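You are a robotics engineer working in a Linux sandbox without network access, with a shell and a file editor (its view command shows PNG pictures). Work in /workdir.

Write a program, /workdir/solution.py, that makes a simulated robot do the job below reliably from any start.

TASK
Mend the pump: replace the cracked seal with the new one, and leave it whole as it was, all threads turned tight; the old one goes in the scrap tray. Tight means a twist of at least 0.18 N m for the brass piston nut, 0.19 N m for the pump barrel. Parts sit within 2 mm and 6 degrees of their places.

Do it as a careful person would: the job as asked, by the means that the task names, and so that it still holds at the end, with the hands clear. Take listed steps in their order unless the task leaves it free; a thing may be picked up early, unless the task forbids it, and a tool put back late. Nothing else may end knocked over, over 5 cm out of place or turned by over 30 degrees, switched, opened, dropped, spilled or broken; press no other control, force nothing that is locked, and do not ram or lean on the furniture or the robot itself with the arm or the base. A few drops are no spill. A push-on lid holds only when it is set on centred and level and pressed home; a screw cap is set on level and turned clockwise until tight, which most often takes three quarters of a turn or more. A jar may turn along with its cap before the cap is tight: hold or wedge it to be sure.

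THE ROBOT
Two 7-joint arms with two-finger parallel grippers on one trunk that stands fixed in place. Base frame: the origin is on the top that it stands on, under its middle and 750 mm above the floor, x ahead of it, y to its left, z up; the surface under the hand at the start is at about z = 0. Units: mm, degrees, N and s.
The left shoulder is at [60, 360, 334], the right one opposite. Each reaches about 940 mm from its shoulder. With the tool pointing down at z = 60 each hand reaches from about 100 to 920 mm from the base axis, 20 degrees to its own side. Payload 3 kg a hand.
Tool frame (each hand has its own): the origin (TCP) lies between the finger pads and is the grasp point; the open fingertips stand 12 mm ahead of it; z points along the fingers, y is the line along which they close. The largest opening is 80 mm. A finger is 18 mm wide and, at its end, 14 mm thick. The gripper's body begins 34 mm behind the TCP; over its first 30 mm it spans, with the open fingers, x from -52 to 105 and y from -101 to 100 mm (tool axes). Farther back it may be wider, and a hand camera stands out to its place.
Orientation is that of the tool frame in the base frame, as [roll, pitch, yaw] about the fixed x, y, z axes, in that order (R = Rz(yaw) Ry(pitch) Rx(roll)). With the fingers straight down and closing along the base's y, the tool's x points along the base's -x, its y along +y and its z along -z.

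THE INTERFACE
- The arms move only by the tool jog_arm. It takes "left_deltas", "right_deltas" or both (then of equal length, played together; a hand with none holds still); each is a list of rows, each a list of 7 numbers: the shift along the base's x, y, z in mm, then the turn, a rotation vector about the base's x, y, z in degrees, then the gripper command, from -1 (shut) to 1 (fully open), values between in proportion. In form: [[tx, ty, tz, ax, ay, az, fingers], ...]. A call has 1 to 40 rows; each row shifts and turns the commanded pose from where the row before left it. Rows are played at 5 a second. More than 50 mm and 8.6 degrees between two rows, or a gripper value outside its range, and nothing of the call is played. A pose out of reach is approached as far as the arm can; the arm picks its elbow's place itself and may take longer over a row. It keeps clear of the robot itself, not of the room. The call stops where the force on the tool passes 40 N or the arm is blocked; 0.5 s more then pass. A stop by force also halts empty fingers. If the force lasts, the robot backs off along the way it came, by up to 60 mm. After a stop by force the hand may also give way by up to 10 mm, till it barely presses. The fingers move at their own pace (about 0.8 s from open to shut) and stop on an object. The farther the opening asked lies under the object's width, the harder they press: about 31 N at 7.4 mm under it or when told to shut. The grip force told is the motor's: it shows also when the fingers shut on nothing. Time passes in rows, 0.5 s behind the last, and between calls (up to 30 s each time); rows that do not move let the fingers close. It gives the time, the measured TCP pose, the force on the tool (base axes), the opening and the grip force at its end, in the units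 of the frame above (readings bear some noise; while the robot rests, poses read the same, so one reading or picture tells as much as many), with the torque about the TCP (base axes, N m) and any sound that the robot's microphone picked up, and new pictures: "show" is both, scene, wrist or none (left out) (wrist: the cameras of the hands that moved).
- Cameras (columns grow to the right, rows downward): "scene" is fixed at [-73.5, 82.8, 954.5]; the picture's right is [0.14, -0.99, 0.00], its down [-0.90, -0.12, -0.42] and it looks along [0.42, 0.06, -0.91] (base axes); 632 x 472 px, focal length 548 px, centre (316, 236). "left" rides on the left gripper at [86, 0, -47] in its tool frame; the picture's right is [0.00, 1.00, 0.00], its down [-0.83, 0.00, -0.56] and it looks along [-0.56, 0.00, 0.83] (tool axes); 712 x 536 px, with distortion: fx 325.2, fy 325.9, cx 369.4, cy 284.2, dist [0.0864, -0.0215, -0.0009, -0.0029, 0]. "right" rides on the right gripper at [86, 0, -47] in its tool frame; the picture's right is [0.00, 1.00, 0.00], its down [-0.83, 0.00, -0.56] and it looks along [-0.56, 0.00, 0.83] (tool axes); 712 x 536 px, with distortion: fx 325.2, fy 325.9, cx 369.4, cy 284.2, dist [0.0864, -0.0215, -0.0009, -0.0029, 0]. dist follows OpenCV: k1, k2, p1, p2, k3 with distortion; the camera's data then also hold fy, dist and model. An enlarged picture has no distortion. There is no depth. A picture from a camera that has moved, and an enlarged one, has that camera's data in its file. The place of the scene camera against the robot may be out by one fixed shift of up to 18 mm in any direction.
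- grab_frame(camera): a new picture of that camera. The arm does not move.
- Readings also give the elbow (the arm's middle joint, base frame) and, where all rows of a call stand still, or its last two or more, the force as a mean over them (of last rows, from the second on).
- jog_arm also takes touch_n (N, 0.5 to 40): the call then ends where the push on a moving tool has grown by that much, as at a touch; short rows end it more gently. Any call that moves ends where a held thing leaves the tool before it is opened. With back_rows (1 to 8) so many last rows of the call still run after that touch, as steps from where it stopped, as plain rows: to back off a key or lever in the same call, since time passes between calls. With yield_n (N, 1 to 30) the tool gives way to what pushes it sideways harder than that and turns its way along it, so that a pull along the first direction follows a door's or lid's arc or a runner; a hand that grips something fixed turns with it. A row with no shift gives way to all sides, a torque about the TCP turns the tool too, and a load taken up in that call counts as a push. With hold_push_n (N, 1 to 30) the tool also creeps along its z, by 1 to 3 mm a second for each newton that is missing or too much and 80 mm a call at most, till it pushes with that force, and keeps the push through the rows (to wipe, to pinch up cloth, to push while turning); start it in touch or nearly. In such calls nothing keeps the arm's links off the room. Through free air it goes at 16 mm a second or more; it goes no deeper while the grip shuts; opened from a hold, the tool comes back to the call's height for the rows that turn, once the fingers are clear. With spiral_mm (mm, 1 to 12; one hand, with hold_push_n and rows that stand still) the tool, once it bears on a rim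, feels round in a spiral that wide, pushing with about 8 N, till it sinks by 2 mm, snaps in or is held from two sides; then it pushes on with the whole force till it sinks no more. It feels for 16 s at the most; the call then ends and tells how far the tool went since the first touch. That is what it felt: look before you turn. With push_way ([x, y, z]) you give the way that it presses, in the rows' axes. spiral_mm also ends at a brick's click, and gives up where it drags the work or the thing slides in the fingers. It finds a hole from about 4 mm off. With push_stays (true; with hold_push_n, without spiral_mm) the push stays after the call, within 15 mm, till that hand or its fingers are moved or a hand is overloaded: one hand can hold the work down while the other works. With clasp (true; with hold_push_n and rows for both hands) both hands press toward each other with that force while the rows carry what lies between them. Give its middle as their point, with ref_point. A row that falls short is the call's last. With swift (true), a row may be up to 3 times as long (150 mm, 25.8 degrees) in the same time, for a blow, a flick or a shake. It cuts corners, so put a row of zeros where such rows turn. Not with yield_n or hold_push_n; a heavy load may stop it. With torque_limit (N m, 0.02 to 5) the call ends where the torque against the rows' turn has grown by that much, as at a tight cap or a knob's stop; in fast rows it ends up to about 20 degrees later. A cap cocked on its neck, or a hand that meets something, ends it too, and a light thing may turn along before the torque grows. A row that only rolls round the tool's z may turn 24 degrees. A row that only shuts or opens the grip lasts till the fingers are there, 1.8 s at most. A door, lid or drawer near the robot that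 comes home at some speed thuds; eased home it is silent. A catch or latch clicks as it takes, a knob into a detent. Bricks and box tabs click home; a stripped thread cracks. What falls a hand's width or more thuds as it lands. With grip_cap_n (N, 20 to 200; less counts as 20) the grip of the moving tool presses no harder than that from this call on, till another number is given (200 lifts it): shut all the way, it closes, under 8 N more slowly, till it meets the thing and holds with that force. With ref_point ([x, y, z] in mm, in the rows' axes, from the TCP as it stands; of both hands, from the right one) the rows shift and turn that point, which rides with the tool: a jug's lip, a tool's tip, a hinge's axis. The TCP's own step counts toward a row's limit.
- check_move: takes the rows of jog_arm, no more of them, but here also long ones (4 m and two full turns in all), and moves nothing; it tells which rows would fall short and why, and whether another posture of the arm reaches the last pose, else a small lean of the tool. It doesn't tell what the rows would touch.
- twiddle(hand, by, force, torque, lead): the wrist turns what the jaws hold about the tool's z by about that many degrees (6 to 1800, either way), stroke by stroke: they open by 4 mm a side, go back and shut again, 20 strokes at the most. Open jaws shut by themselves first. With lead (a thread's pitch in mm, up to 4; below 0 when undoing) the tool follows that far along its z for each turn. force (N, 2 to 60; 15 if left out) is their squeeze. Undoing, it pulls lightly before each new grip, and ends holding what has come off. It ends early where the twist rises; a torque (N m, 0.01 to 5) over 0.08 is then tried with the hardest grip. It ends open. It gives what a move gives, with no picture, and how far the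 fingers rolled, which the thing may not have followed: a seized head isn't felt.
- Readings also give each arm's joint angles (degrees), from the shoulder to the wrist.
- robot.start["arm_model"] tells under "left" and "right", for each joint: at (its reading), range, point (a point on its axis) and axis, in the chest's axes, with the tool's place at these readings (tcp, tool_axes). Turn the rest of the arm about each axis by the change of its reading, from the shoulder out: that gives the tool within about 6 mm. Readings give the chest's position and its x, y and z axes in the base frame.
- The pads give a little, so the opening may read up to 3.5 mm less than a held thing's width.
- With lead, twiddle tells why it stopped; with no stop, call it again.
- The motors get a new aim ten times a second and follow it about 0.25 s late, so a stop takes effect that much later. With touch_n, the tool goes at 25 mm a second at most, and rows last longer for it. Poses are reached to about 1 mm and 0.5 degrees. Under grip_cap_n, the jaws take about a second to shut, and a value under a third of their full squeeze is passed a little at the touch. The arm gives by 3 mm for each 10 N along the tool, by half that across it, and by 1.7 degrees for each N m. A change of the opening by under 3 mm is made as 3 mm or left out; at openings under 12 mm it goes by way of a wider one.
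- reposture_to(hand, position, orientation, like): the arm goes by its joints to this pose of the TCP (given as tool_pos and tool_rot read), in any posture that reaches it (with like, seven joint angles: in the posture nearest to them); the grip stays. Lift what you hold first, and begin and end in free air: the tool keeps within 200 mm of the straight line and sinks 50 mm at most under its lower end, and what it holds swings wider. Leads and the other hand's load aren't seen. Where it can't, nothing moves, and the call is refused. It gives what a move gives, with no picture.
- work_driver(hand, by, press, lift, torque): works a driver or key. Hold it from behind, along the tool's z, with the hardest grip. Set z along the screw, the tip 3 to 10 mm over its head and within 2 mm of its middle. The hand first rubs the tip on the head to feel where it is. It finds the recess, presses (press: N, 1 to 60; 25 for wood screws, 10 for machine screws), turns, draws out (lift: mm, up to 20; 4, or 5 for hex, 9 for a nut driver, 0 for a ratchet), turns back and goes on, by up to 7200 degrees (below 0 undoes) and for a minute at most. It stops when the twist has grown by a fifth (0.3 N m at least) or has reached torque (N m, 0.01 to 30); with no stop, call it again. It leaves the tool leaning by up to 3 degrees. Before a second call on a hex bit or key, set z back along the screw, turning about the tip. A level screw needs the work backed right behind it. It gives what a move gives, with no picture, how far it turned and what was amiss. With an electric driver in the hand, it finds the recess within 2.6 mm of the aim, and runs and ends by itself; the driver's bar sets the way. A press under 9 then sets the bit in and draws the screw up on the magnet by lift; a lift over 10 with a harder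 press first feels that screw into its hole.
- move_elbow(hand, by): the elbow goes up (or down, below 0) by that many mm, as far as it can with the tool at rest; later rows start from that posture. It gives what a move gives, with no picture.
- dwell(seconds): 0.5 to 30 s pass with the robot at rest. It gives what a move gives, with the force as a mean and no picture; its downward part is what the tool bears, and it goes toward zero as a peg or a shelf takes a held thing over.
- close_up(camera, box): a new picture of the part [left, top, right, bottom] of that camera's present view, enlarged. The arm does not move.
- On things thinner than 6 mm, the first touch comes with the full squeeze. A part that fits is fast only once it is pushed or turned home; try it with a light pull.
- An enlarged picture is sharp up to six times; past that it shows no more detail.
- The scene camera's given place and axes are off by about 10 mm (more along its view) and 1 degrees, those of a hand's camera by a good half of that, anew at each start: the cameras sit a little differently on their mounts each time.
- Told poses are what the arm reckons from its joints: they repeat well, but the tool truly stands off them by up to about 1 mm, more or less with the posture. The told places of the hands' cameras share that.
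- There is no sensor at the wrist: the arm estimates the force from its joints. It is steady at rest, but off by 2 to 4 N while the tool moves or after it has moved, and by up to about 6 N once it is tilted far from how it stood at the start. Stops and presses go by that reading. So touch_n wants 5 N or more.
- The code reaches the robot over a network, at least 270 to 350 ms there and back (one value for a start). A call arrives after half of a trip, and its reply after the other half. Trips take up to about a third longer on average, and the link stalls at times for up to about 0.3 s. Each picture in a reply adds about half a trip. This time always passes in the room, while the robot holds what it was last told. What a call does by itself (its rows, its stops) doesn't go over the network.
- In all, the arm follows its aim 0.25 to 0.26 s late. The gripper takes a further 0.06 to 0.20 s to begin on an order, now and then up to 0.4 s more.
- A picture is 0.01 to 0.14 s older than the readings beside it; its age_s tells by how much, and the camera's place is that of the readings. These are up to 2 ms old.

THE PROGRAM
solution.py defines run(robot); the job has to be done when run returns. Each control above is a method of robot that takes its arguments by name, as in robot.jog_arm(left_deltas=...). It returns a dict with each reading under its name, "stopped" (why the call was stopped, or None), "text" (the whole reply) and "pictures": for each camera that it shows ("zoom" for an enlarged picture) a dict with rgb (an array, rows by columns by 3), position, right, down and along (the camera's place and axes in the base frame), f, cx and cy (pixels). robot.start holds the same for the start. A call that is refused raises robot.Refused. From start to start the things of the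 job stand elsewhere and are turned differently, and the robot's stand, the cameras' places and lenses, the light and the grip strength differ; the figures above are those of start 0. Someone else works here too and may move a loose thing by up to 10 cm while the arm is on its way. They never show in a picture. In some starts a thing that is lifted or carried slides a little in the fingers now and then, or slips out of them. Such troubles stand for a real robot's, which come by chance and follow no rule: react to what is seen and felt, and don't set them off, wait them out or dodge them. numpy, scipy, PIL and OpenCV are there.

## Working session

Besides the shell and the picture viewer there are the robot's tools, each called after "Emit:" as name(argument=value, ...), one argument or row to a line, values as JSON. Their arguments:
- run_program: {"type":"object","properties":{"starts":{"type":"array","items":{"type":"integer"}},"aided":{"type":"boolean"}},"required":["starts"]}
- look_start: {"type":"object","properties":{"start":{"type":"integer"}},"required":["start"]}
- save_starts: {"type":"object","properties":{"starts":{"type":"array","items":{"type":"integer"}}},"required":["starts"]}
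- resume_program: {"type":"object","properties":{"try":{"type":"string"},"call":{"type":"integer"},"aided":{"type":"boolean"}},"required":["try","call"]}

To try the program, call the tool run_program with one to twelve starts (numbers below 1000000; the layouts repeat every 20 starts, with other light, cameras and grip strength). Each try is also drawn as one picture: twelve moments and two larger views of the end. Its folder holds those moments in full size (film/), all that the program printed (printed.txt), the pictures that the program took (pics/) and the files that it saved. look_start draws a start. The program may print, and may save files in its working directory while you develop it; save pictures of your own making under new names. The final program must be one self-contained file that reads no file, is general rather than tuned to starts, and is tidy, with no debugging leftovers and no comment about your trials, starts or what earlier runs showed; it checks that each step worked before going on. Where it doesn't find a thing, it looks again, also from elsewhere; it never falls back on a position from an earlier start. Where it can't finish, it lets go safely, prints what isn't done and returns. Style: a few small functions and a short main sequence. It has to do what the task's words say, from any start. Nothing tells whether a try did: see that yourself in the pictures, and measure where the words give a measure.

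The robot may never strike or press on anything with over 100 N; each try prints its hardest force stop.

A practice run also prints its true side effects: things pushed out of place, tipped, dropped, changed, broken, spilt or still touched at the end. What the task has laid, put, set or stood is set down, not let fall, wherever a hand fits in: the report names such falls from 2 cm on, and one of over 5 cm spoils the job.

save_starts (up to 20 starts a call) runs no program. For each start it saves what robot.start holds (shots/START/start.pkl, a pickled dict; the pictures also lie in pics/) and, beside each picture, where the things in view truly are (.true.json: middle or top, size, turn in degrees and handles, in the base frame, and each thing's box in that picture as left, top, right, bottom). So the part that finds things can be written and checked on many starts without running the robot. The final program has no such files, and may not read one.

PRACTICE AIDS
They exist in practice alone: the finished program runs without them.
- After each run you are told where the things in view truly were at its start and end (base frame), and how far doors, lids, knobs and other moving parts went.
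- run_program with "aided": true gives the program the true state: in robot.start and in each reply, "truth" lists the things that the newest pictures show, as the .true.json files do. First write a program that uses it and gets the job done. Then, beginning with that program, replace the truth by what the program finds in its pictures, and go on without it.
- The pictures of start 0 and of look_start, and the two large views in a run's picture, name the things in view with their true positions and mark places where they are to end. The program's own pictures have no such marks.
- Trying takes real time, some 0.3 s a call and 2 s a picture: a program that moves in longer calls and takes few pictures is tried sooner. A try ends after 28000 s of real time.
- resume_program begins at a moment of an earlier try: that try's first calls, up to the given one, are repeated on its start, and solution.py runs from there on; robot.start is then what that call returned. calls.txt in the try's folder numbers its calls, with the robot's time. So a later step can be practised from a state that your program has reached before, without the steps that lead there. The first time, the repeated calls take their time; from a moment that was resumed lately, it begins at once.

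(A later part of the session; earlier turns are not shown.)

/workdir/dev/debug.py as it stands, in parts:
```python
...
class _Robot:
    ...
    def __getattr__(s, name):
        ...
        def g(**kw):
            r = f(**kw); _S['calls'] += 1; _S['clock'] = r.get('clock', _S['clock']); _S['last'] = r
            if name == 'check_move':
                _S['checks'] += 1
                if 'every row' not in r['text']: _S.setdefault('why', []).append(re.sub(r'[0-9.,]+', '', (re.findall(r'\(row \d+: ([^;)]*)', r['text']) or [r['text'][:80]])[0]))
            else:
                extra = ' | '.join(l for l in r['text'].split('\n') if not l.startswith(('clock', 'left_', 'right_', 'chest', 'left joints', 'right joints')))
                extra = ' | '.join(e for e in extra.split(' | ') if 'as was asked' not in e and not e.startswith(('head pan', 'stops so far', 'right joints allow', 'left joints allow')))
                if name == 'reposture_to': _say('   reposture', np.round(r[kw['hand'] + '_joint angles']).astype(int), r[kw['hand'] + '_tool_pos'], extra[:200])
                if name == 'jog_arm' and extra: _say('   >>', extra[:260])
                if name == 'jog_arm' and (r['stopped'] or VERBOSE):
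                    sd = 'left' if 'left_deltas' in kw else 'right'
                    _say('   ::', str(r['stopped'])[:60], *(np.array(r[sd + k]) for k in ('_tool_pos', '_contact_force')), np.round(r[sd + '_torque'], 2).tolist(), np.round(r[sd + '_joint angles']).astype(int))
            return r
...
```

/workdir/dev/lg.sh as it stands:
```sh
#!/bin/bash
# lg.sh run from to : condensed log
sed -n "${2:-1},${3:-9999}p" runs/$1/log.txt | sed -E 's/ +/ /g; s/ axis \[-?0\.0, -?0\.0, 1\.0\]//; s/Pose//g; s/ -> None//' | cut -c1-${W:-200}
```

```bash
cd /workdir && sed -i "s/not e.startswith(('head pan'/not (e.startswith('hardest press') and _S.get('hard') == e) and (not e.startswith('hardest press') or not _S.update(hard=e)) and not e.startswith(('head pan'/" dev/debug.py; W=250 dev/lg.sh 036_start152 41 66 | grep -v "fit"| cut -c1-220; W=250 dev/lg.sh 038_start152 1 14 | cut -c1-220;  W=250 dev/lg.sh 038_start152 | grep -v "fit.* q0.[0-5]\|way_to.*) | at\|reposture\|parked\|take_fallen (\|tool changed\|hardest" | sed -n '/450.3 #86/,$p' | cut -c1-200; cat tmp/fk.py | head -40; sed -n 118,135p runs/038_start152/calls.txt | cut -c1-250
```

```text
 122.1 #68 ==== STEP 1 take_off (barrel)
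 122.1 #68 locate (barrel)
 124.3 #71 unscrew (barrel)
 124.3 #71 take_stand (barrel)
 135.0 #73 reposture [ 35 -53 0 152 0 80 -55] [289.8, -199.9, 399.7] 
 135.0 #95 way_to (Hold(barrel [ 0. 0. 87.] 0.0) [154.7 110.3 30. ] ..) -> way3 to ([154.7 110.3 117. ] 95 0) | at ([ 289.8 -199.9 399.7] 90 -0) w 65.1 0.1 q [ 35 -53 0 152 0 80 -55] F [ 0.2 -1.4 -0.5]
 154.4 #99 take_stand -> (7.62 259.62) | at ([155. 110.2 117. ] 95 0) w 65.1 0.1 q [ 47 13 30 141 -14 28 -6] F [-0.1 0. 0.7]
 159.9 #100 stroke (barrel 7.62 259.62) | at ([154.8 110.1 118.1] 260 -0) w 50.6 36.4 q [ 17 22 58 140 -36 33 -156] F [ 0.6 -4.3 6.5]
 169.1 #103 stroke (barrel 7.62 259.62) | at ([154.8 110.2 117.9] 260 0) w 50.9 35.8 q [ 17 22 58 140 -36 33 -156] F [ 0.3 -2.8 5.4]
 178.3 #106 stroke (barrel 7.62 259.62) | at ([154.8 110.1 117.6] 260 -0) w 51.0 35.7 q [ 18 22 57 140 -35 33 -156] F [ 2. -2.5 5. ]
 187.6 #109 stroke (barrel 7.62 259.62) | at ([154.8 110.3 117.5] 260 -0) w 50.7 35.9 q [ 19 22 56 140 -34 32 -157] F [ 1.3 -2.2 2. ]
 197.1 #112 stroke (barrel 7.62 259.62) | at ([154.9 110.1 117.1] 259 0) w 50.1 36.6 q [ 19 22 56 140 -34 32 -156] F [ 0.5 -0.9 0.3]
 198.3 #113 lift (Hold(barrel [ 0. 0. 81.6] 0.0))
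 205.8 #115 take (barrel [154.8 110.5 30. ])
 205.8 #116 way_to (Hold(barrel [ 0. 0. 81.6] 0.0) [154.8 110.5 30. ]) -> way3 to ([154.8 110.5 111.6] 264 0) | at ([155.2 110.4 214.2] 259 0) w 49.8 35.2 q [ -21 9 100 139 -13 43 -171] F [ 0.4 -1.3 -1.8]
 205.8 #116 free_spot (Hold(barrel [ 0. 0. 81.6] 0.0) (right))
 205.8 #117 way_to (Hold(barrel [ 0. 0. 81.6] 0.0) [ 339. -132. 0.]) -> way3 to ([ 339. -132. 81.6] 224 0) | at ([155.2 110.4 214.2] 259 0) w 49.8 35.2 q [ -21 9 100 139 -13 43 -171] F [ 0.4 -1.3 -1.8]
 205.8 #117 free_spot -> [ 339. -132. 0.] | at ([155.2 110.4 214.2] 259 0) w 49.8 35.2 q [ -21 9 100 139 -13 43 -171] F [ 0.4 -1.3 -1.8]
 205.8 #117 set_down ([ 339. -132. 0.])
 205.8 #118 way_to (Hold(barrel [ 0. 0. 81.6] 0.0) [ 339. -132. 0.] None) -> way3 to ([ 339. -132. 81.6] 224 0) | at ([155.2 110.4 214.2] 259 0) w 49.8 35.2 q [ -21 9 100 139 -13 43 -171] F [ 0.4 -1.3 -1.8]
 210.0 #119 DROP barrel at [312.6 -97.8 209.7]
 210.0 #119 PRINT Once more: dropped barrel
 210.0 #119 recover ()
 226.8 #124 reposture [ 35 -52 0 152 0 80 -55] [289.9, -200.0, 399.8] 
 226.8 #124 locate (barrel)
 0.0 #0 PRINT Done: find the pump, the tray and the new seal
 0.0 #0 ==== STEP 1 take_off (barrel)
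 0.0 #0 locate (barrel)
 219.4 #2 reposture [-47 20 91 118 14 103 -75] [313.1, -52.7, 356.4] the right wrist leant on something, up to 102 N | stopped (right hand): the arm was blocked; the commanded pose is now the measured one
 226.7 #5 fit barrel guess [154.8 110.5 30. ] Seen([148.5 107.2 23.9] q0.24) err [-141.5 19.2 51.9] tilt 90 yaw -171.0
 226.7 #6 fit barrel guess [154.8 110.5 35.5] Seen([148.5 106.4 23.7] q0.25) err [-141.5 18.4 51.7] tilt 90 yaw -171.0
 226.7 #8 fit barrel guess [262.6 79.3 0. ] Seen([270.2 86.5 0. ] q0.17) err [-19.8 -1.5 28. ] tilt 90 yaw -171.0
 226.7 #8 fit barrel guess [241.4 77.9 25.5] Seen([298.1 33.8 25.5] axis [-0.16, 0.99, 0.0] q0.85) err [-0.3 -0.9 -0.5] tilt 90 yaw -171.0
 226.7 #8 fit barrel guess [281.2 140.5 25.5] Seen([283.6 127.9 25.5] axis [0.15, -0.99, -0.0] q0.63) err [ 1.4 -13.5 -0.5] tilt 90 yaw -171.0
 226.7 #8 take (barrel [154.8 110.5 30. ])
 226.7 #8 stand_up (barrel)
 226.7 #8 take_fallen (barrel (42) ((0 (0)) (-20 (0))))
 238.2 #10 reposture [-60 50 108 121 -20 107 -33] [365.4, -145.9, 367.2] the right wrist leant on something, up to 290 N | hardest press of base, trunk or arm so far: 155 N | stopped (right hand): the arm was blocked; th
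 238.2 #10 way_to (Hold(barrel [ 0. 0. 25.5] 0.0 F) [291.5 75.3 0. ] (99.02)) | at ([ 365.4 -145.9 367.2] 99 5) w 64.8 0.1 q [-60 50 108 121 -20 107 -33] F [ 2. -1. 0.]
 450.3 #86 PRINT Once more: there was no room to take the barrel
 450.3 #86 recover ()
 467.4 #91 locate (barrel)
 501.5 #104 fit barrel guess [210.8 173.2 25.5] Seen([272.4 119.8 25.5] axis [-0.16, 0.99, 0.0] q0.94) err [-1.4 0.1 0.5] tilt 90 yaw -171.0
 501.5 #104 take (barrel [154.8 110.5 30. ])
 501.5 #104 stand_up (barrel)
 517.4 #108 stand_up -> False | at ([ 290.3 -200.2 399.6] 90 0) w 62.2 0.1 q [ 35 -52 0 152 0 80 -55] F [-0.1 -1.4 0.3]
 517.4 #108 lay_handy (barrel)
 517.4 #108 take_anyhow (barrel)
 517.4 #109 pick (Hold(barrel [-10.8 0. 23.1] 25.0 F) (99.32))
 524.0 #113 fit barrel guess [272.4 119.8 25.5] Seen([272.8 119.8 25.5] axis [-0.14, 0.99, 0.0] q0.93) err [0. 0.3 0.5] tilt 90 yaw -171.0
 528.9 #115 lift (Hold(barrel [-11.8 0. 23. ] 25.0 F))
 532.7 #117 pick -> Hold(barrel [47.9 0. 22.6] -65.1) | at ([266. 172.7 37.2] 99 25) w 49.9 35.7 q [ 52 44 22 101 -30 64 -8] F [ 2.4 -0.9 -0.5]
 532.7 #117 take_fallen -> Hold(barrel [47.9 0. 22.6] -65.1) | at ([266. 172.7 37.2] 99 25) w 49.9 35.7 q [ 52 44 22 101 -30 64 -8] F [ 2.4 -0.9 -0.5]
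 532.7 #117 take_anyhow -> True | at ([266. 172.7 37.2] 99 25) w 49.9 35.7 q [ 52 44 22 101 -30 64 -8] F [ 2.4 -0.9 -0.5]
 532.7 #119 set_down ([246. 219. 0.] (218.06))
 540.2 #121 lower ([246. 219. 0.] 27)
 547.0 #124 bear_down ([246. 219. 0.]) -> 0.20 | at ([246.6 219.8 26. ] 218 25) w 49.9 35.8 q [ 47 41 23 115 -87 25 -75] F [-0.2 -1.2 4.3]
 547.0 #124 lower -> 0.20 | at ([246.6 219.8 26. ] 218 25) w 49.9 35.8 q [ 47 41 23 115 -87 25 -75] F [-0.2 -1.2 4.3]
 547.0 #124 let_go ([246. 219. 0.])
 551.1 #126 locate (barrel)
 564.5 #132 fit barrel guess [199.8 225.8 25.5] Seen([213.9 194.4 25.5] axis [0.79, 0.61, 0.0] q0.69) err [10.8 9.2 0.5] tilt 90 yaw -52.0
 564.5 #132 fit barrel guess [299.7 260. 25.5] Seen([288.8 251.8 25.5] axis [-0.79, -0.61, -0.0] q0.82) err [-0. 0.9 0.5] tilt 90 yaw -52.0
 564.5 #132 lay_handy -> True | at ([246.2 219.9 236.7] 88 0) w 65.0 0.1 q [ 47 18 27 111 -10 53 -9] F [ 2.3 -0.2 0.9]
 564.5 #132 stand_up (barrel)
 564.5 #133 pick (Hold(barrel [ 0. 0. 25.5] 0.0 F) (217.52))
 575.2 #137 fit barrel guess [288.8 251.8 25.5] Seen([288.5 252. 25.5] axis [-0.79, -0.61, -0.0] q0.91) err [-0.3 1.2 0.5] tilt 90 yaw -52.0
 580.0 #139 lift (Hold(barrel [-0. -0. 24.7] 0.0 F))
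 583.6 #141 pick -> Hold(barrel [42. -0. -0.7] -89.8) | at ([255.6 225.8 37.2] 217 0) w 49.9 35.9 q [ 38 46 34 108 -40 38 -120] F [ 2.1 -0.7 -1.4]
 583.6 #141 take_fallen -> Hold(barrel [42. -0. -0.7] -89.8) | at ([255.6 225.8 37.2] 217 0) w 49.9 35.9 q [ 38 46 34 108 -40 38 -120] F [ 2.1 -0.7 -1.4]
 583.6 #141 hand_over ([42. -0. -0.7] 89.80)
 626.2 #154 stand_up -> True | at ([289.5 200. 399.8] -90 0) w 49.9 35.6 q [ 35 -53 0 153 0 80 -55] F [ 1. 0.9 -0.4]
 626.2 #155 free_spot (Hold(barrel [ 0. 0. 87.] 0.0) (right))
 626.2 #197 checks failed: {"the arm would meet the robot's body": 14, 'joint at its end ( is at the shoulder': 6, 'joint at its end ( is at the shoulder': 22}
 626.2 #198 free_spot -> [ 339. -132. 0.] | at ([289.5 200. 399.8] -90 0) w 49.9 35.6 q [ 35 -53 0 153 0 80 -55] F [ 1. 0.9 -0.4]
 626.2 #198 set_down ([ 339. -132. 0.])
 648.9 #201 fit barrel guess [ 340.1 -131.4 127.5] Seen([ 339.6 -120.6 127.9] axis [-0.0, -0.1, 0.99] q0.91) err [-0.5 0.8 0.7] tilt 6 yaw -145.0
 648.9 #201 check_hold () | at ([ 340.1 -131.6 214.5] -90 0) w 49.9 36.0 q [ 42 12 19 122 -5 46 -26] F [1.4 0.8 0.2]
 648.9 #201 lower ([ 339. -132. 0.] 27)
 657.1 #204 bear_down ([ 339. -132. 0.]) -> 0.87 | at ([ 339.8 -134.1 88.1] -89 -6) w 49.9 35.7 q [ 44 26 15 127 -9 23 -24] F [-0.1 0.5 0.7]
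 657.1 #204 lower -> 0.87 | at ([ 339.8 -134.1 88.1] -89 -6) w 49.9 35.7 q [ 44 26 15 127 -9 23 -24] F [-0.1 0.5 0.7]
 657.1 #204 let_go ([ 339. -132. 0.])
 661.2 #206 PRINT Done: take off the barrel
 661.2 #206 ==== STEP 2 take_off (nut)
 661.2 #206 PRINT Done: take off the nut
 661.2 #206 ==== STEP 3 scrap (cracked seal)
 661.2 #206 PRINT Done: lay the cracked seal in the tray
 661.2 #206 ==== STEP 4 put_on (new seal)
 661.2 #206 PRINT Done: put on the new seal
 661.2 #206 ==== STEP 5 put_on (nut)
 661.2 #206 PRINT Done: screw on the nut
 661.2 #206 ==== STEP 6 put_on (barrel)
 661.2 #206 PRINT Done: screw on the barrel
 661.2 #206 ==== STEP 7 stand_back ()
 661.2 #206 recover ()
import pickle, numpy as np
from scipy.spatial.transform import Rotation as R
np.set_printoptions(suppress=True, precision=0)
s=pickle.load(open('shots/0/start.pkl','rb')); m=s['arm_model']['right']
print(np.array(m['range']))
def fk(q):
    p=np.array(m['tcp'],float); A=np.array(m['tool_axes'],float)
    for i in reversed(range(7)):
        r=R.from_rotvec(np.radians(q[i]-m['at'][i])*np.array(m['axis'][i])); o=np.array(m['point'][i])
        p=o+r.apply(p-o); A=r.apply(A)
    return p+s['chest position'],A
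if __name__=='__main__':
  UPq=[35,-52,0,152,0,80,-55]; OUT=[35,-70,-42,145,-40,97,-78]
  print(fk(UPq)[0], fk(OUT)[0])
  for a,b in (([93,-72,-37,150,-35,96,-15],UPq),([67,-58,-23,152,-20,84,-34],UPq),([-8,-62,30,151,26,88,-84],UPq),([-16,-46,-11,148,-8,77,-112],OUT),([-74,-62,39,146,34,90,-150],OUT),([120,-85,-45,148,-45,108,0],UPq),(OUT,UPq)):
    P=np.array([fk(np.array(a)+t*(np.array(b)-a))[0] for t in np.linspace(0,1,11)])
    print(P[0],P[5],P[-1], 'max x',P[:,0].max().round(),'min z',P[:,2].min().round())
118 207.8 s check_move
119 210.0 s jog_arm
120 216.3 s jog_arm
121 219.4 s reposture_to
122 220.0 s check_move
123 226.7 s jog_arm
124 227.0 s close_up
125 227.8 s close_up
126 228.6 s grab_frame
127 229.3 s close_up
128 235.7 s jog_arm
129 238.2 s reposture_to
130 241.4 s jog_arm
131 245.8 s reposture_to
132 249.1 s jog_arm
133 250.6 s reposture_to
134 253.7 s jog_arm
135 255.2 s reposture_to
```

View /workdir/runs/038_start152/film.png

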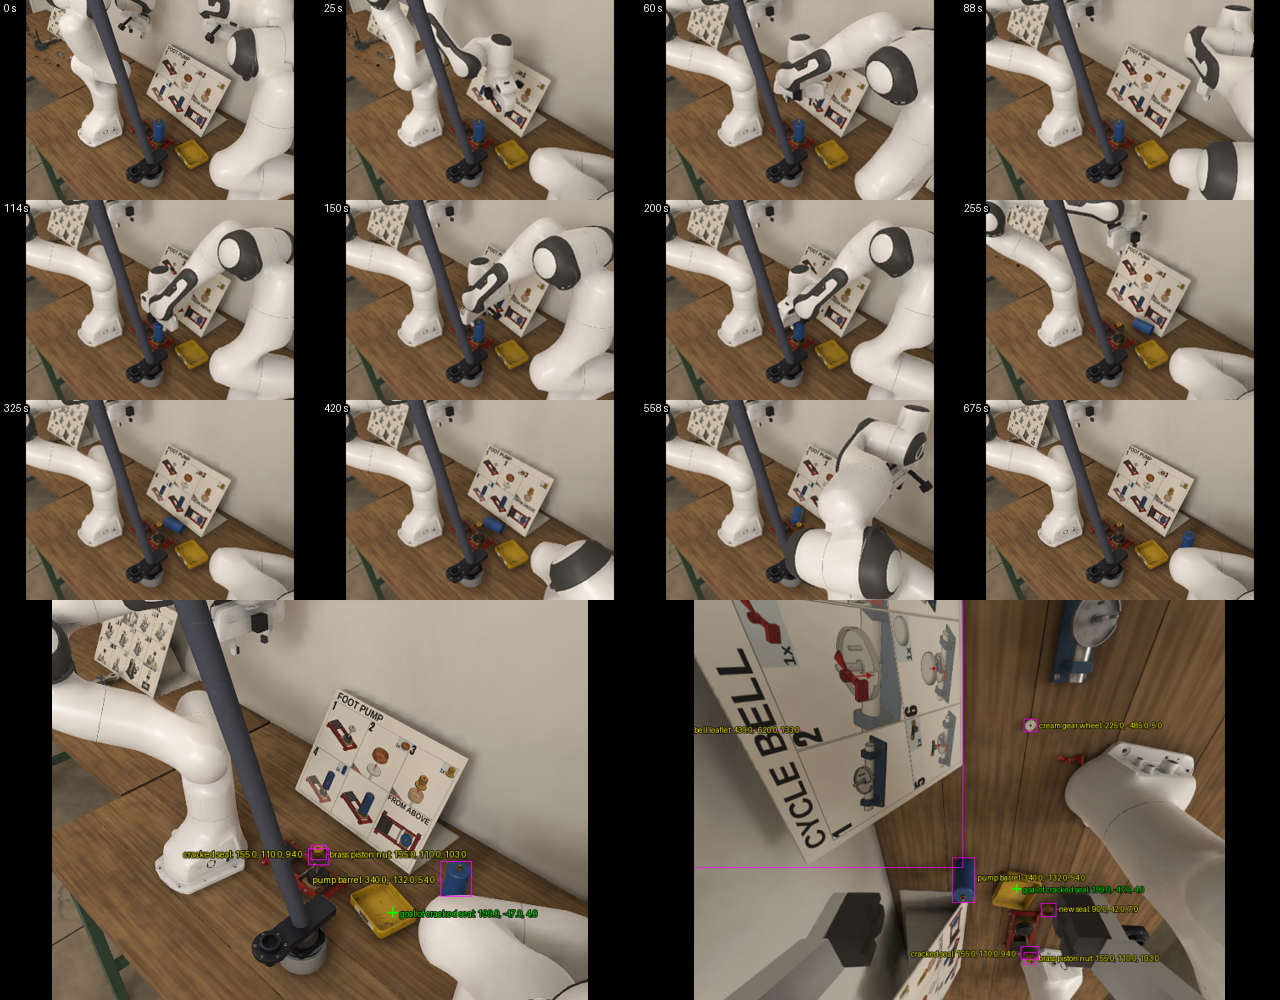

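```bash
cd /workdir && wc -l dev/core.py && sed -n 1,420p dev/core.py
```

```text
1372 dev/core.py
"""Mend the foot pump: swap its cracked seal for the new one and screw it together again.

Lengths are in mm and angles in degrees, in the robot's base frame. A part's place is that
of its foot, the middle of the end that it stands on.
"""
from contextlib import suppress
from dataclasses import dataclass
from functools import cached_property
from itertools import accumulate, groupby, product
from typing import NamedTuple

import cv2
import numpy as np
from scipy import ndimage
from scipy.optimize import least_squares, minimize
from scipy.spatial.transform import Rotation


# ---------------------------------------------------------------- the parts

@dataclass(frozen=True)
class Part:
    """A turned part, told by (radius, height) pairs."""
    name: str
    colour: str
    profile: tuple       # its half section
    rings: tuple         # its circular edges
    walls: tuple         # its upright outer faces: (radius, from, to)
    rests: tuple         # how it may lie on the bench: (lean from upright, its middle's height)
    width: float         # across the place where it is gripped
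    grip: float          # the TCP's height over its foot
    low_grip: float      # the same for a hand that leaves room for the other one
    seat: float          # its foot's height in the whole pump
    pitch: float = 0.0
    thread: float = 0.0  # how far over its seat it rests when unscrewed
    tight: float = 0.0   # the least twist that counts as tight, N m
    squeeze: float = 0   # a grip that slips well before its thread is harmed, N

    @property
    def radius(self):
        return max(r for r, _ in self.profile)

    @property
    def height(self):
        return max(z for _, z in self.profile)

    @property
    def opening(self):
        """How wide the fingers open for it."""
        return 2 * self.radius + 14

    @cached_property
    def hull(self):
        """Points on its surface."""
        return np.array([(r * np.cos(a), r * np.sin(a), z)
                         for r, z in self.profile for a in np.radians(range(0, 360, 20))])


CUP = ((3.3, 0), (21.3, 0), (22, 1.1), (22.3, 11.7), (21, 14), (19.6, 14), (18.4, 3), (3.3, 3))
CUP_RINGS = ((22, 1.1), (22.3, 11.7), (21, 14), (19.6, 14), (3.3, 3), (3.3, 0))
CUP_RESTS = ((0, 7), (180, 7), (90, 22.2))
OLD = Part('cracked seal', 'grey', CUP, CUP_RINGS, (), CUP_RESTS, width=44, grip=14.5, low_grip=-1, seat=87)
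NEW = Part('new seal', 'orange', CUP, CUP_RINGS, (), CUP_RESTS, width=44, grip=14.5, low_grip=-1, seat=87)
NUT = Part('nut', 'yellow',
           ((0, 0), (17, 0), (17, 2.7), (6, 2.7), (6, 15), (12.1, 15), (12.1, 26), (0, 26)),
           ((17.1, 0.5), (17.1, 2.8), (12.1, 15), (12.1, 26), (3.1, 26), (3.1, 0)), ((12.1, 15, 26),),
           ((0, 13), (180, 13), (102, 14.5)),
           width=24, grip=25, low_grip=-1.5, seat=90, pitch=1, thread=6, tight=0.18, squeeze=33)
BARREL = Part('barrel', 'blue',
              ((0, 0), (25.5, 0), (25.5, 93.5), (23, 96), (3, 96), (3, 108), (0, 108)),
              ((25.5, 0), (25.5, 93.5), (23, 96), (3, 108)), ((25.5, 0, 93.5), (3, 99, 108)),
              ((0, 54), (90, 25.5)),
              width=51, grip=87, low_grip=42, seat=30, pitch=2, thread=5.5, tight=0.19, squeeze=20)
PARTS = (OLD, NEW, NUT, BARREL)
STUD_TOP = 103
TRAY_FLOOR = 4
TRAY_SIZE = (100, 120)
TRAY_COLOUR = 'yellow'
LOW_THINGS = 27          # the pump's frame and the tray are no higher than this
LEAFLET_TOP, LEAFLET_SLOPE = 270, 2.1
OVER_ALL = 300           # from this height on, the hand passes over the leaflet
ROUND_TRUNK = 230        # from this far ahead on, the hand turns clear of the trunk
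MEETING = (430, 0, 450)  # where one hand passes a part to the other, if the wall leaves room
ELBOW_UP = (35, -52, 0, 152, 0, 80, -55)        # the joints of an arm at its lookout
ELBOW_OUT = (35, -70, -42, 145, -40, 97, -78)   # the joints of a parked arm
SURE = 0.6               # a part counts as seen if this share of its outline shows
LIGHT_GRIP = 20          # N
TRIES = 12

# Bounds on log(red / green) and log(green / blue), less those of the bench's wood.
COLOURS = {'wood': ((-0.09, -0.14), (0.10, 0.16)),
           'blue': ((-3.0, -3.0), (-0.38, -0.5)),
           'orange': ((0.10, -0.02), (0.45, 1.0)),
           'yellow': ((-0.2, 0.18), (0.2, 3.0)),
           'grey': ((-0.45, -0.65), (-0.11, -0.17))}

CELL, LEVEL = 3.0, 5.0
GRID = np.dstack(np.meshgrid(np.arange(-90, 780, CELL), np.arange(-450, 450, CELL), 0.0, indexing='ij'))
UP = np.array([0.0, 0.0, 1.0])
UPRIGHT = Rotation.identity()
DOWNWARD = Rotation.from_euler('y', 180, degrees=True)


class Mishap(Exception):
    """A step went wrong and may be tried again."""


class Stuck(Exception):
    """The job can't go on."""


def unit(vectors):
    return vectors / np.linalg.norm(vectors, axis=-1, keepdims=True)


def apart(a, b):
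    """The level distance between places."""
    return np.linalg.norm(np.asarray(a)[..., :2] - np.asarray(b)[..., :2], axis=-1)


def at_height(place, z):
    return np.array([place[0], place[1], z], float)


def about(axis, angle):
    return Rotation.from_euler(axis, angle, degrees=True)


class Pose(NamedTuple):
    """The tool pointing down, then leaning away from its camera by tilt, sideways by bank, and turned by yaw."""
    place: np.ndarray
    yaw: float
    tilt: float = 0.0
    bank: float = 0.0

    @property
    def turn(self):
        return about('yxz', (self.tilt, self.bank, self.yaw)) * DOWNWARD

    def at(self, z):
        return self._replace(place=at_height(self.place, z))

    def above(self, z):
        return self.at(max(self.place[2], z))

    def raised(self, by, way=UP):
        return self._replace(place=self.place + by * way)

    def ahead(self, x):
        return self._replace(place=np.maximum(self.place, (x, -np.inf, -np.inf)))

    def local(self, place):
        """The place in the tool's frame, once the fingers have drawn it to their middle."""
        return self.turn.inv().apply(place - self.place) * (1, 0, 1)

    def like(self, other):
        return np.abs(np.hstack(self) - np.hstack(other)).max() < 6


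class Sighting(NamedTuple):
    """Where a part is, and the share of its outline that bore that out."""
    foot: np.ndarray
    lean: Rotation = UPRIGHT
    quality: float = 0.0

    @property
    def axis(self):
        return self.lean.apply(UP)

    @property
    def angle(self):
        """How far the part leans from upright."""
        return np.degrees(np.arccos(np.clip(self.axis[2], -1, 1)))

    @property
    def heading(self):
        """Which way it leans."""
        return np.degrees(np.arctan2(self.axis[1], self.axis[0]))

    @property
    def fallen(self):
        return self.angle > 12

    @property
    def leaning(self):
        return 12 < self.angle < 65

    @property
    def lying(self):
        return 45 < self.angle < 135

    def hull(self, part):
        return self.foot + self.lean.apply(part.hull)

    def bottom(self, part):
        return self.hull(part)[:, 2].min()


def best(sightings):
    return max(sightings, key=lambda sighting: sighting.quality)


def attitudes(part, angle, middle, coarseness=1):
    """The part with its middle here, leaning by this angle in every direction."""
    step = coarseness * 400 / max(part.height, 2 * part.radius) if angle % 180 else 360
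    leans = (about('z', heading) * about('y', angle) for heading in np.arange(0, 360, step))
    return [Sighting(middle - lean.apply(part.height / 2 * UP), lean) for lean in leans]


def waypoints(poses, shift, turn):
    """Poses along straight lines through these, at most shift and turn apart."""
    path = []
    for a, b in zip(poses, poses[1:]):
        count = max(np.linalg.norm(b.place - a.place) / shift, np.abs(np.subtract(b[1:], a[1:])).sum() / turn)
        for share in np.linspace(0, 1, int(count) + 2)[1:]:
            path.append(Pose(*(p + share * (q - p) for p, q in zip(a, b))))
    return path


# ---------------------------------------------------------------- pictures

def sample(image, pixels):
    """The image's values at these pixels; zero outside it."""
    flat = pixels.reshape(-1, pixels.shape[-2], 2).astype(np.float32)
    values = cv2.remap(image, flat, None, cv2.INTER_LINEAR)
    return values.reshape(pixels.shape[:-1] + image.shape[2:])


class View:
    """A picture, with its camera's place put right by fix: a shift and a turn in its own axes."""

    def __init__(self, picture, fix):
        self.picture = picture
        told = np.array([picture['right'], picture['down'], picture['along']], float)
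        self.origin = picture['position'] + fix[:3] @ told
        self.axes = Rotation.from_rotvec(fix[3:], degrees=True).as_matrix() @ told
        self.size = np.array(picture['rgb'].shape[1::-1])

    def local(self, points):
        return (points - self.origin) @ self.axes.T

    def pixels(self, points):
        lens, local = self.picture, self.local(points)
        x, y = np.moveaxis(local[..., :2] / np.maximum(local[..., 2:], 1), -1, 0)
        if 'dist' in lens:
            k1, k2, p1, p2, k3 = lens['dist']
            r2 = np.minimum(x * x + y * y, 3)
            bend = 1 + r2 * (k1 + r2 * (k2 + r2 * k3)) + 2 * p1 * y + 2 * p2 * x
            x, y = x * bend + p2 * r2, y * bend + p1 * r2
        return np.stack([lens['cx'] + lens['f'] * x, lens['cy'] + lens.get('fy', lens['f']) * y], -1)

    def behind(self, points, z):
        """Where the lines of sight through the points come to height z."""
        return self.origin + (points - self.origin) * (z - self.origin[2]) / (points[..., 2:] - self.origin[2])

    def shows(self, points):
        pixels = self.pixels(points)
        return ((pixels > 2) & (pixels < self.size - 3)).all(-1)

    def shades(self, blur):
        """Log brightness, log(red / green) and log(green / blue)."""
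        r, g, b = np.moveaxis(np.log(self.picture['rgb'].astype(np.float32) + 4), -1, 0)
        return cv2.GaussianBlur(np.dstack([(r + g + b) / 3, r - g, g - b]), (0, 0), blur)

    def slopes(self, blur):
        """The structure tensor (xx, xy, yy) of the shades."""
        shades = self.shades(blur)
        gx, gy = (cv2.Sobel(shades, -1, *way) * (blur / 8) for way in ((1, 0), (0, 1)))
        return np.dstack([(gx * gx).sum(-1), (gx * gy).sum(-1), (gy * gy).sum(-1)])

    def tints(self, height):
        """The colour ratios over the bench's grid, seen as if it lay at this height."""
        return sample(self.shades(1.0), self.pixels(GRID + height * UP))[..., 1:]

    def mask(self, colour, wood, height):
        """The grid's cells that show this colour."""
        low, high = COLOURS[colour]
        tints = self.tints(height) - wood
        return ((tints > low) & (tints < high)).all(-1) & self.shows(GRID + height * UP)


def wood_tint(view):
    tints = view.tints(0)[apart(GRID, (200, 0)) < 220]
    return np.median(tints[tints[:, 1] > 0.22], axis=0)


def blobs(mask, least, most):
    """The grid's places in each patch of the mask whose area lies within these bounds."""
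    labels, count = ndimage.label(ndimage.binary_opening(ndimage.binary_closing(mask)))
    patches = (GRID[labels == label] for label in range(1, count + 1))
    return [patch for patch in patches if least < len(patch) * CELL ** 2 < most]


def edges(part, eye):
    """Points and tangents of the part's edges that show from eye, all in the part's own frame."""
    points, tangents = [], []
    for r, z in part.rings:
        a = np.linspace(0, 2 * np.pi, int(24 + 2.5 * r), endpoint=False)
        points.append(np.c_[r * np.cos(a), r * np.sin(a), z + 0 * a])
        tangents.append(np.c_[-np.sin(a), np.cos(a), 0 * a])
    for (r, low, high), side in product(part.walls, (-1, 1)):
        if np.hypot(*eye[:2]) > r:
            a = np.arctan2(eye[1], eye[0]) + side * np.arccos(r / np.hypot(*eye[:2]))
            rise = np.outer(np.arange(low, high, 3.0), UP)
            points.append(rise + [r * np.cos(a), r * np.sin(a), 0])
            tangents.append(0 * rise + UP)
    points, tangents = np.vstack(points), np.vstack(tangents)
    section = cv2.fillPoly(np.zeros((1200, 320), np.uint8), [np.int32(np.array(part.profile) * 10)], 1)
    section = cv2.erode(section, np.ones((5, 5)))
    rays = points[:, None] + unit(eye - points)[:, None] * np.arange(0.5, 110, 0.7)[:, None]
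    hidden = sample(section, 10 * np.dstack([np.hypot(rays[..., 0], rays[..., 1]), rays[..., 2]])).any(1)
    return points[~hidden], tangents[~hidden]


class Outline:
    """A part's edges as they show near a guess, to be laid on a picture's slopes."""

    def __init__(self, view, slopes, part, guess):
        self.view, self.slopes, self.part = view, slopes, part
        self.foot, self.lean = foot, lean = guess.foot, guess.lean
        self.points, tangents = edges(part, lean.inv().apply(view.origin - foot))
        self.tangents = unit(view.pixels(foot + lean.apply(self.points + 0.1 * tangents))
                             - view.pixels(foot + lean.apply(self.points)))

    def contrast(self, foot, lean):
        """How fast the picture changes across and along the edges."""
        pixels = self.view.pixels(foot[..., None, :] + lean.apply(self.points))
        (xx, xy, yy), (u, v) = np.moveaxis(sample(self.slopes, pixels), -1, 0), self.tangents.T
        along = np.maximum(xx * u * u + 2 * xy * u * v + yy * v * v, 0)
        return np.sqrt(np.maximum(xx + yy - along, 0)), np.sqrt(along)

    def worth(self, foot, lean):
        across, along = self.contrast(foot, lean)
        return (np.sqrt(across + 0.002) - np.sqrt(along + 0.002)).mean(-1)

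    def search(self, span, step):
        """Go to the best place on a grid; give its worth."""
        counts = 2 * np.ceil(np.array(span) / step / (1, 1, 1.5)).astype(int) + 1
        feet = self.foot + np.array(list(product(*(np.linspace(-r, r, n) for r, n in zip(span, counts)))))
        worths = np.concatenate([self.worth(some, self.lean) for some in np.array_split(feet, len(feet) // 900 + 1)])
        self.foot = feet[worths.argmax()]
        return worths.max()

    def settle(self, free, step):
        """Go to the best place and lean close by; free tells which of three shifts and two turns may change."""
        middle = self.part.height / 2 * UP

        def moved(values):
            change = np.zeros(5)
            change[free] = values
            lean = self.lean * Rotation.from_rotvec([*change[3:], 0], degrees=True)
            return self.foot + change[:3] + self.lean.apply(middle) - lean.apply(middle), lean

        simplex = np.vstack([np.zeros(free.sum()), np.eye(free.sum()) * step])
        self.foot, self.lean = moved(minimize(lambda values: -self.worth(*moved(values)), simplex[0],
                                              method='Nelder-Mead',
                                              options=dict(initial_simplex=simplex, xatol=0.03, fatol=1e-4)).x)

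    def sighting(self):
        across, along = self.contrast(self.foot, self.lean)
        shown = self.view.shows(self.foot + self.lean.apply(self.points))
        quality = (across > 2 * along + 0.008)[shown].sum() / max(shown.sum(), 0.6 * len(shown))
        return Sighting(self.foot, self.lean, quality)


def fit(view, part, guesses, reach, may_lean=False, blur=0.8):
    """Lay the part's outline on the picture's edges, within about reach (x, y, z) of one of the guesses."""
    free = np.r_[reach, may_lean or guesses[0].lying, may_lean] > 0
    scale = view.picture['f'] / view.local(guesses[0].foot + guesses[0].axis * part.height / 2)[2]
    for blur, span in ((blur, reach), (0.44 * blur, np.minimum(reach, 3)), (0.2, np.zeros(3))):
        slopes = view.slopes(max(blur * scale, 1.2))
        outlines = [Outline(view, slopes, part, guess) for guess in guesses]
        outline = max(outlines, key=lambda outline: outline.search(span, 1.5 * blur))
        outline.settle(free, 1.5 * blur)
        guesses = [outline.sighting()]
    return guesses[0]


def likenesses(view, part, patch):
    """Ways for the part to lean or hang that would look like this patch of its colour, the likeliest first."""
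    level = part.height / 2
    shape = cv2.convexHull(np.float32(patch[:, :2]))

    def overlap(guess):
        other = cv2.convexHull(np.float32(view.behind(guess.hull(part), level)[:, :2]))
        shared = cv2.intersectConvexConvex(shape, other)[0]
        return shared / (cv2.contourArea(shape) + cv2.contourArea(other) - shared)

    middles = [view.behind(at_height(patch.mean(0), level), z) for z in np.arange(10, STUD_TOP + level, 12)]
    angles = range(15, min(max(part.rests)[0] + 20, 180), 15)
    guesses = [max(attitudes(part, angle, middle, 2), key=overlap) for angle, middle in product(angles, middles)]
    return sorted(guesses, key=overlap, reverse=True)


def camera_fix(pictures, foot):
    """The camera's true seat on its mount and the barrel's foot, from pictures of it on the pump."""
    fix, top = np.zeros(6), 96 * UP
    for reach in ((22, 22, 14), (4, 4, 4)):
        views = [View(picture, fix) for picture in pictures]
        sightings = [fit(view, BARREL, [Sighting(foot)], reach) for view in views]
        if min(sighting.quality for sighting in sightings) < SURE:
            raise Mishap('the barrel was not seen well')
        seen = [view.local(sighting.foot + top) for view, sighting in zip(views, sightings)]

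        def misfit(values):
            errors = [values[:3] / 5, values[3:6] / 0.4]
            for picture, local in zip(pictures, seen):
                error = View(picture, values[:6]).local(at_height(values[6:], BARREL.seat) + top) - local
                depth = error @ unit(local)
                errors += [(error - depth * unit(local)) / 0.3, [depth / 0.6]]
            return np.concatenate(errors)

        values = least_squares(misfit, np.r_[fix, foot[:2]]).x
        fix, foot = values[:6], at_height(values[6:], BARREL.seat)
    return fix, foot


# ---------------------------------------------------------------- an arm

class Arm:
```

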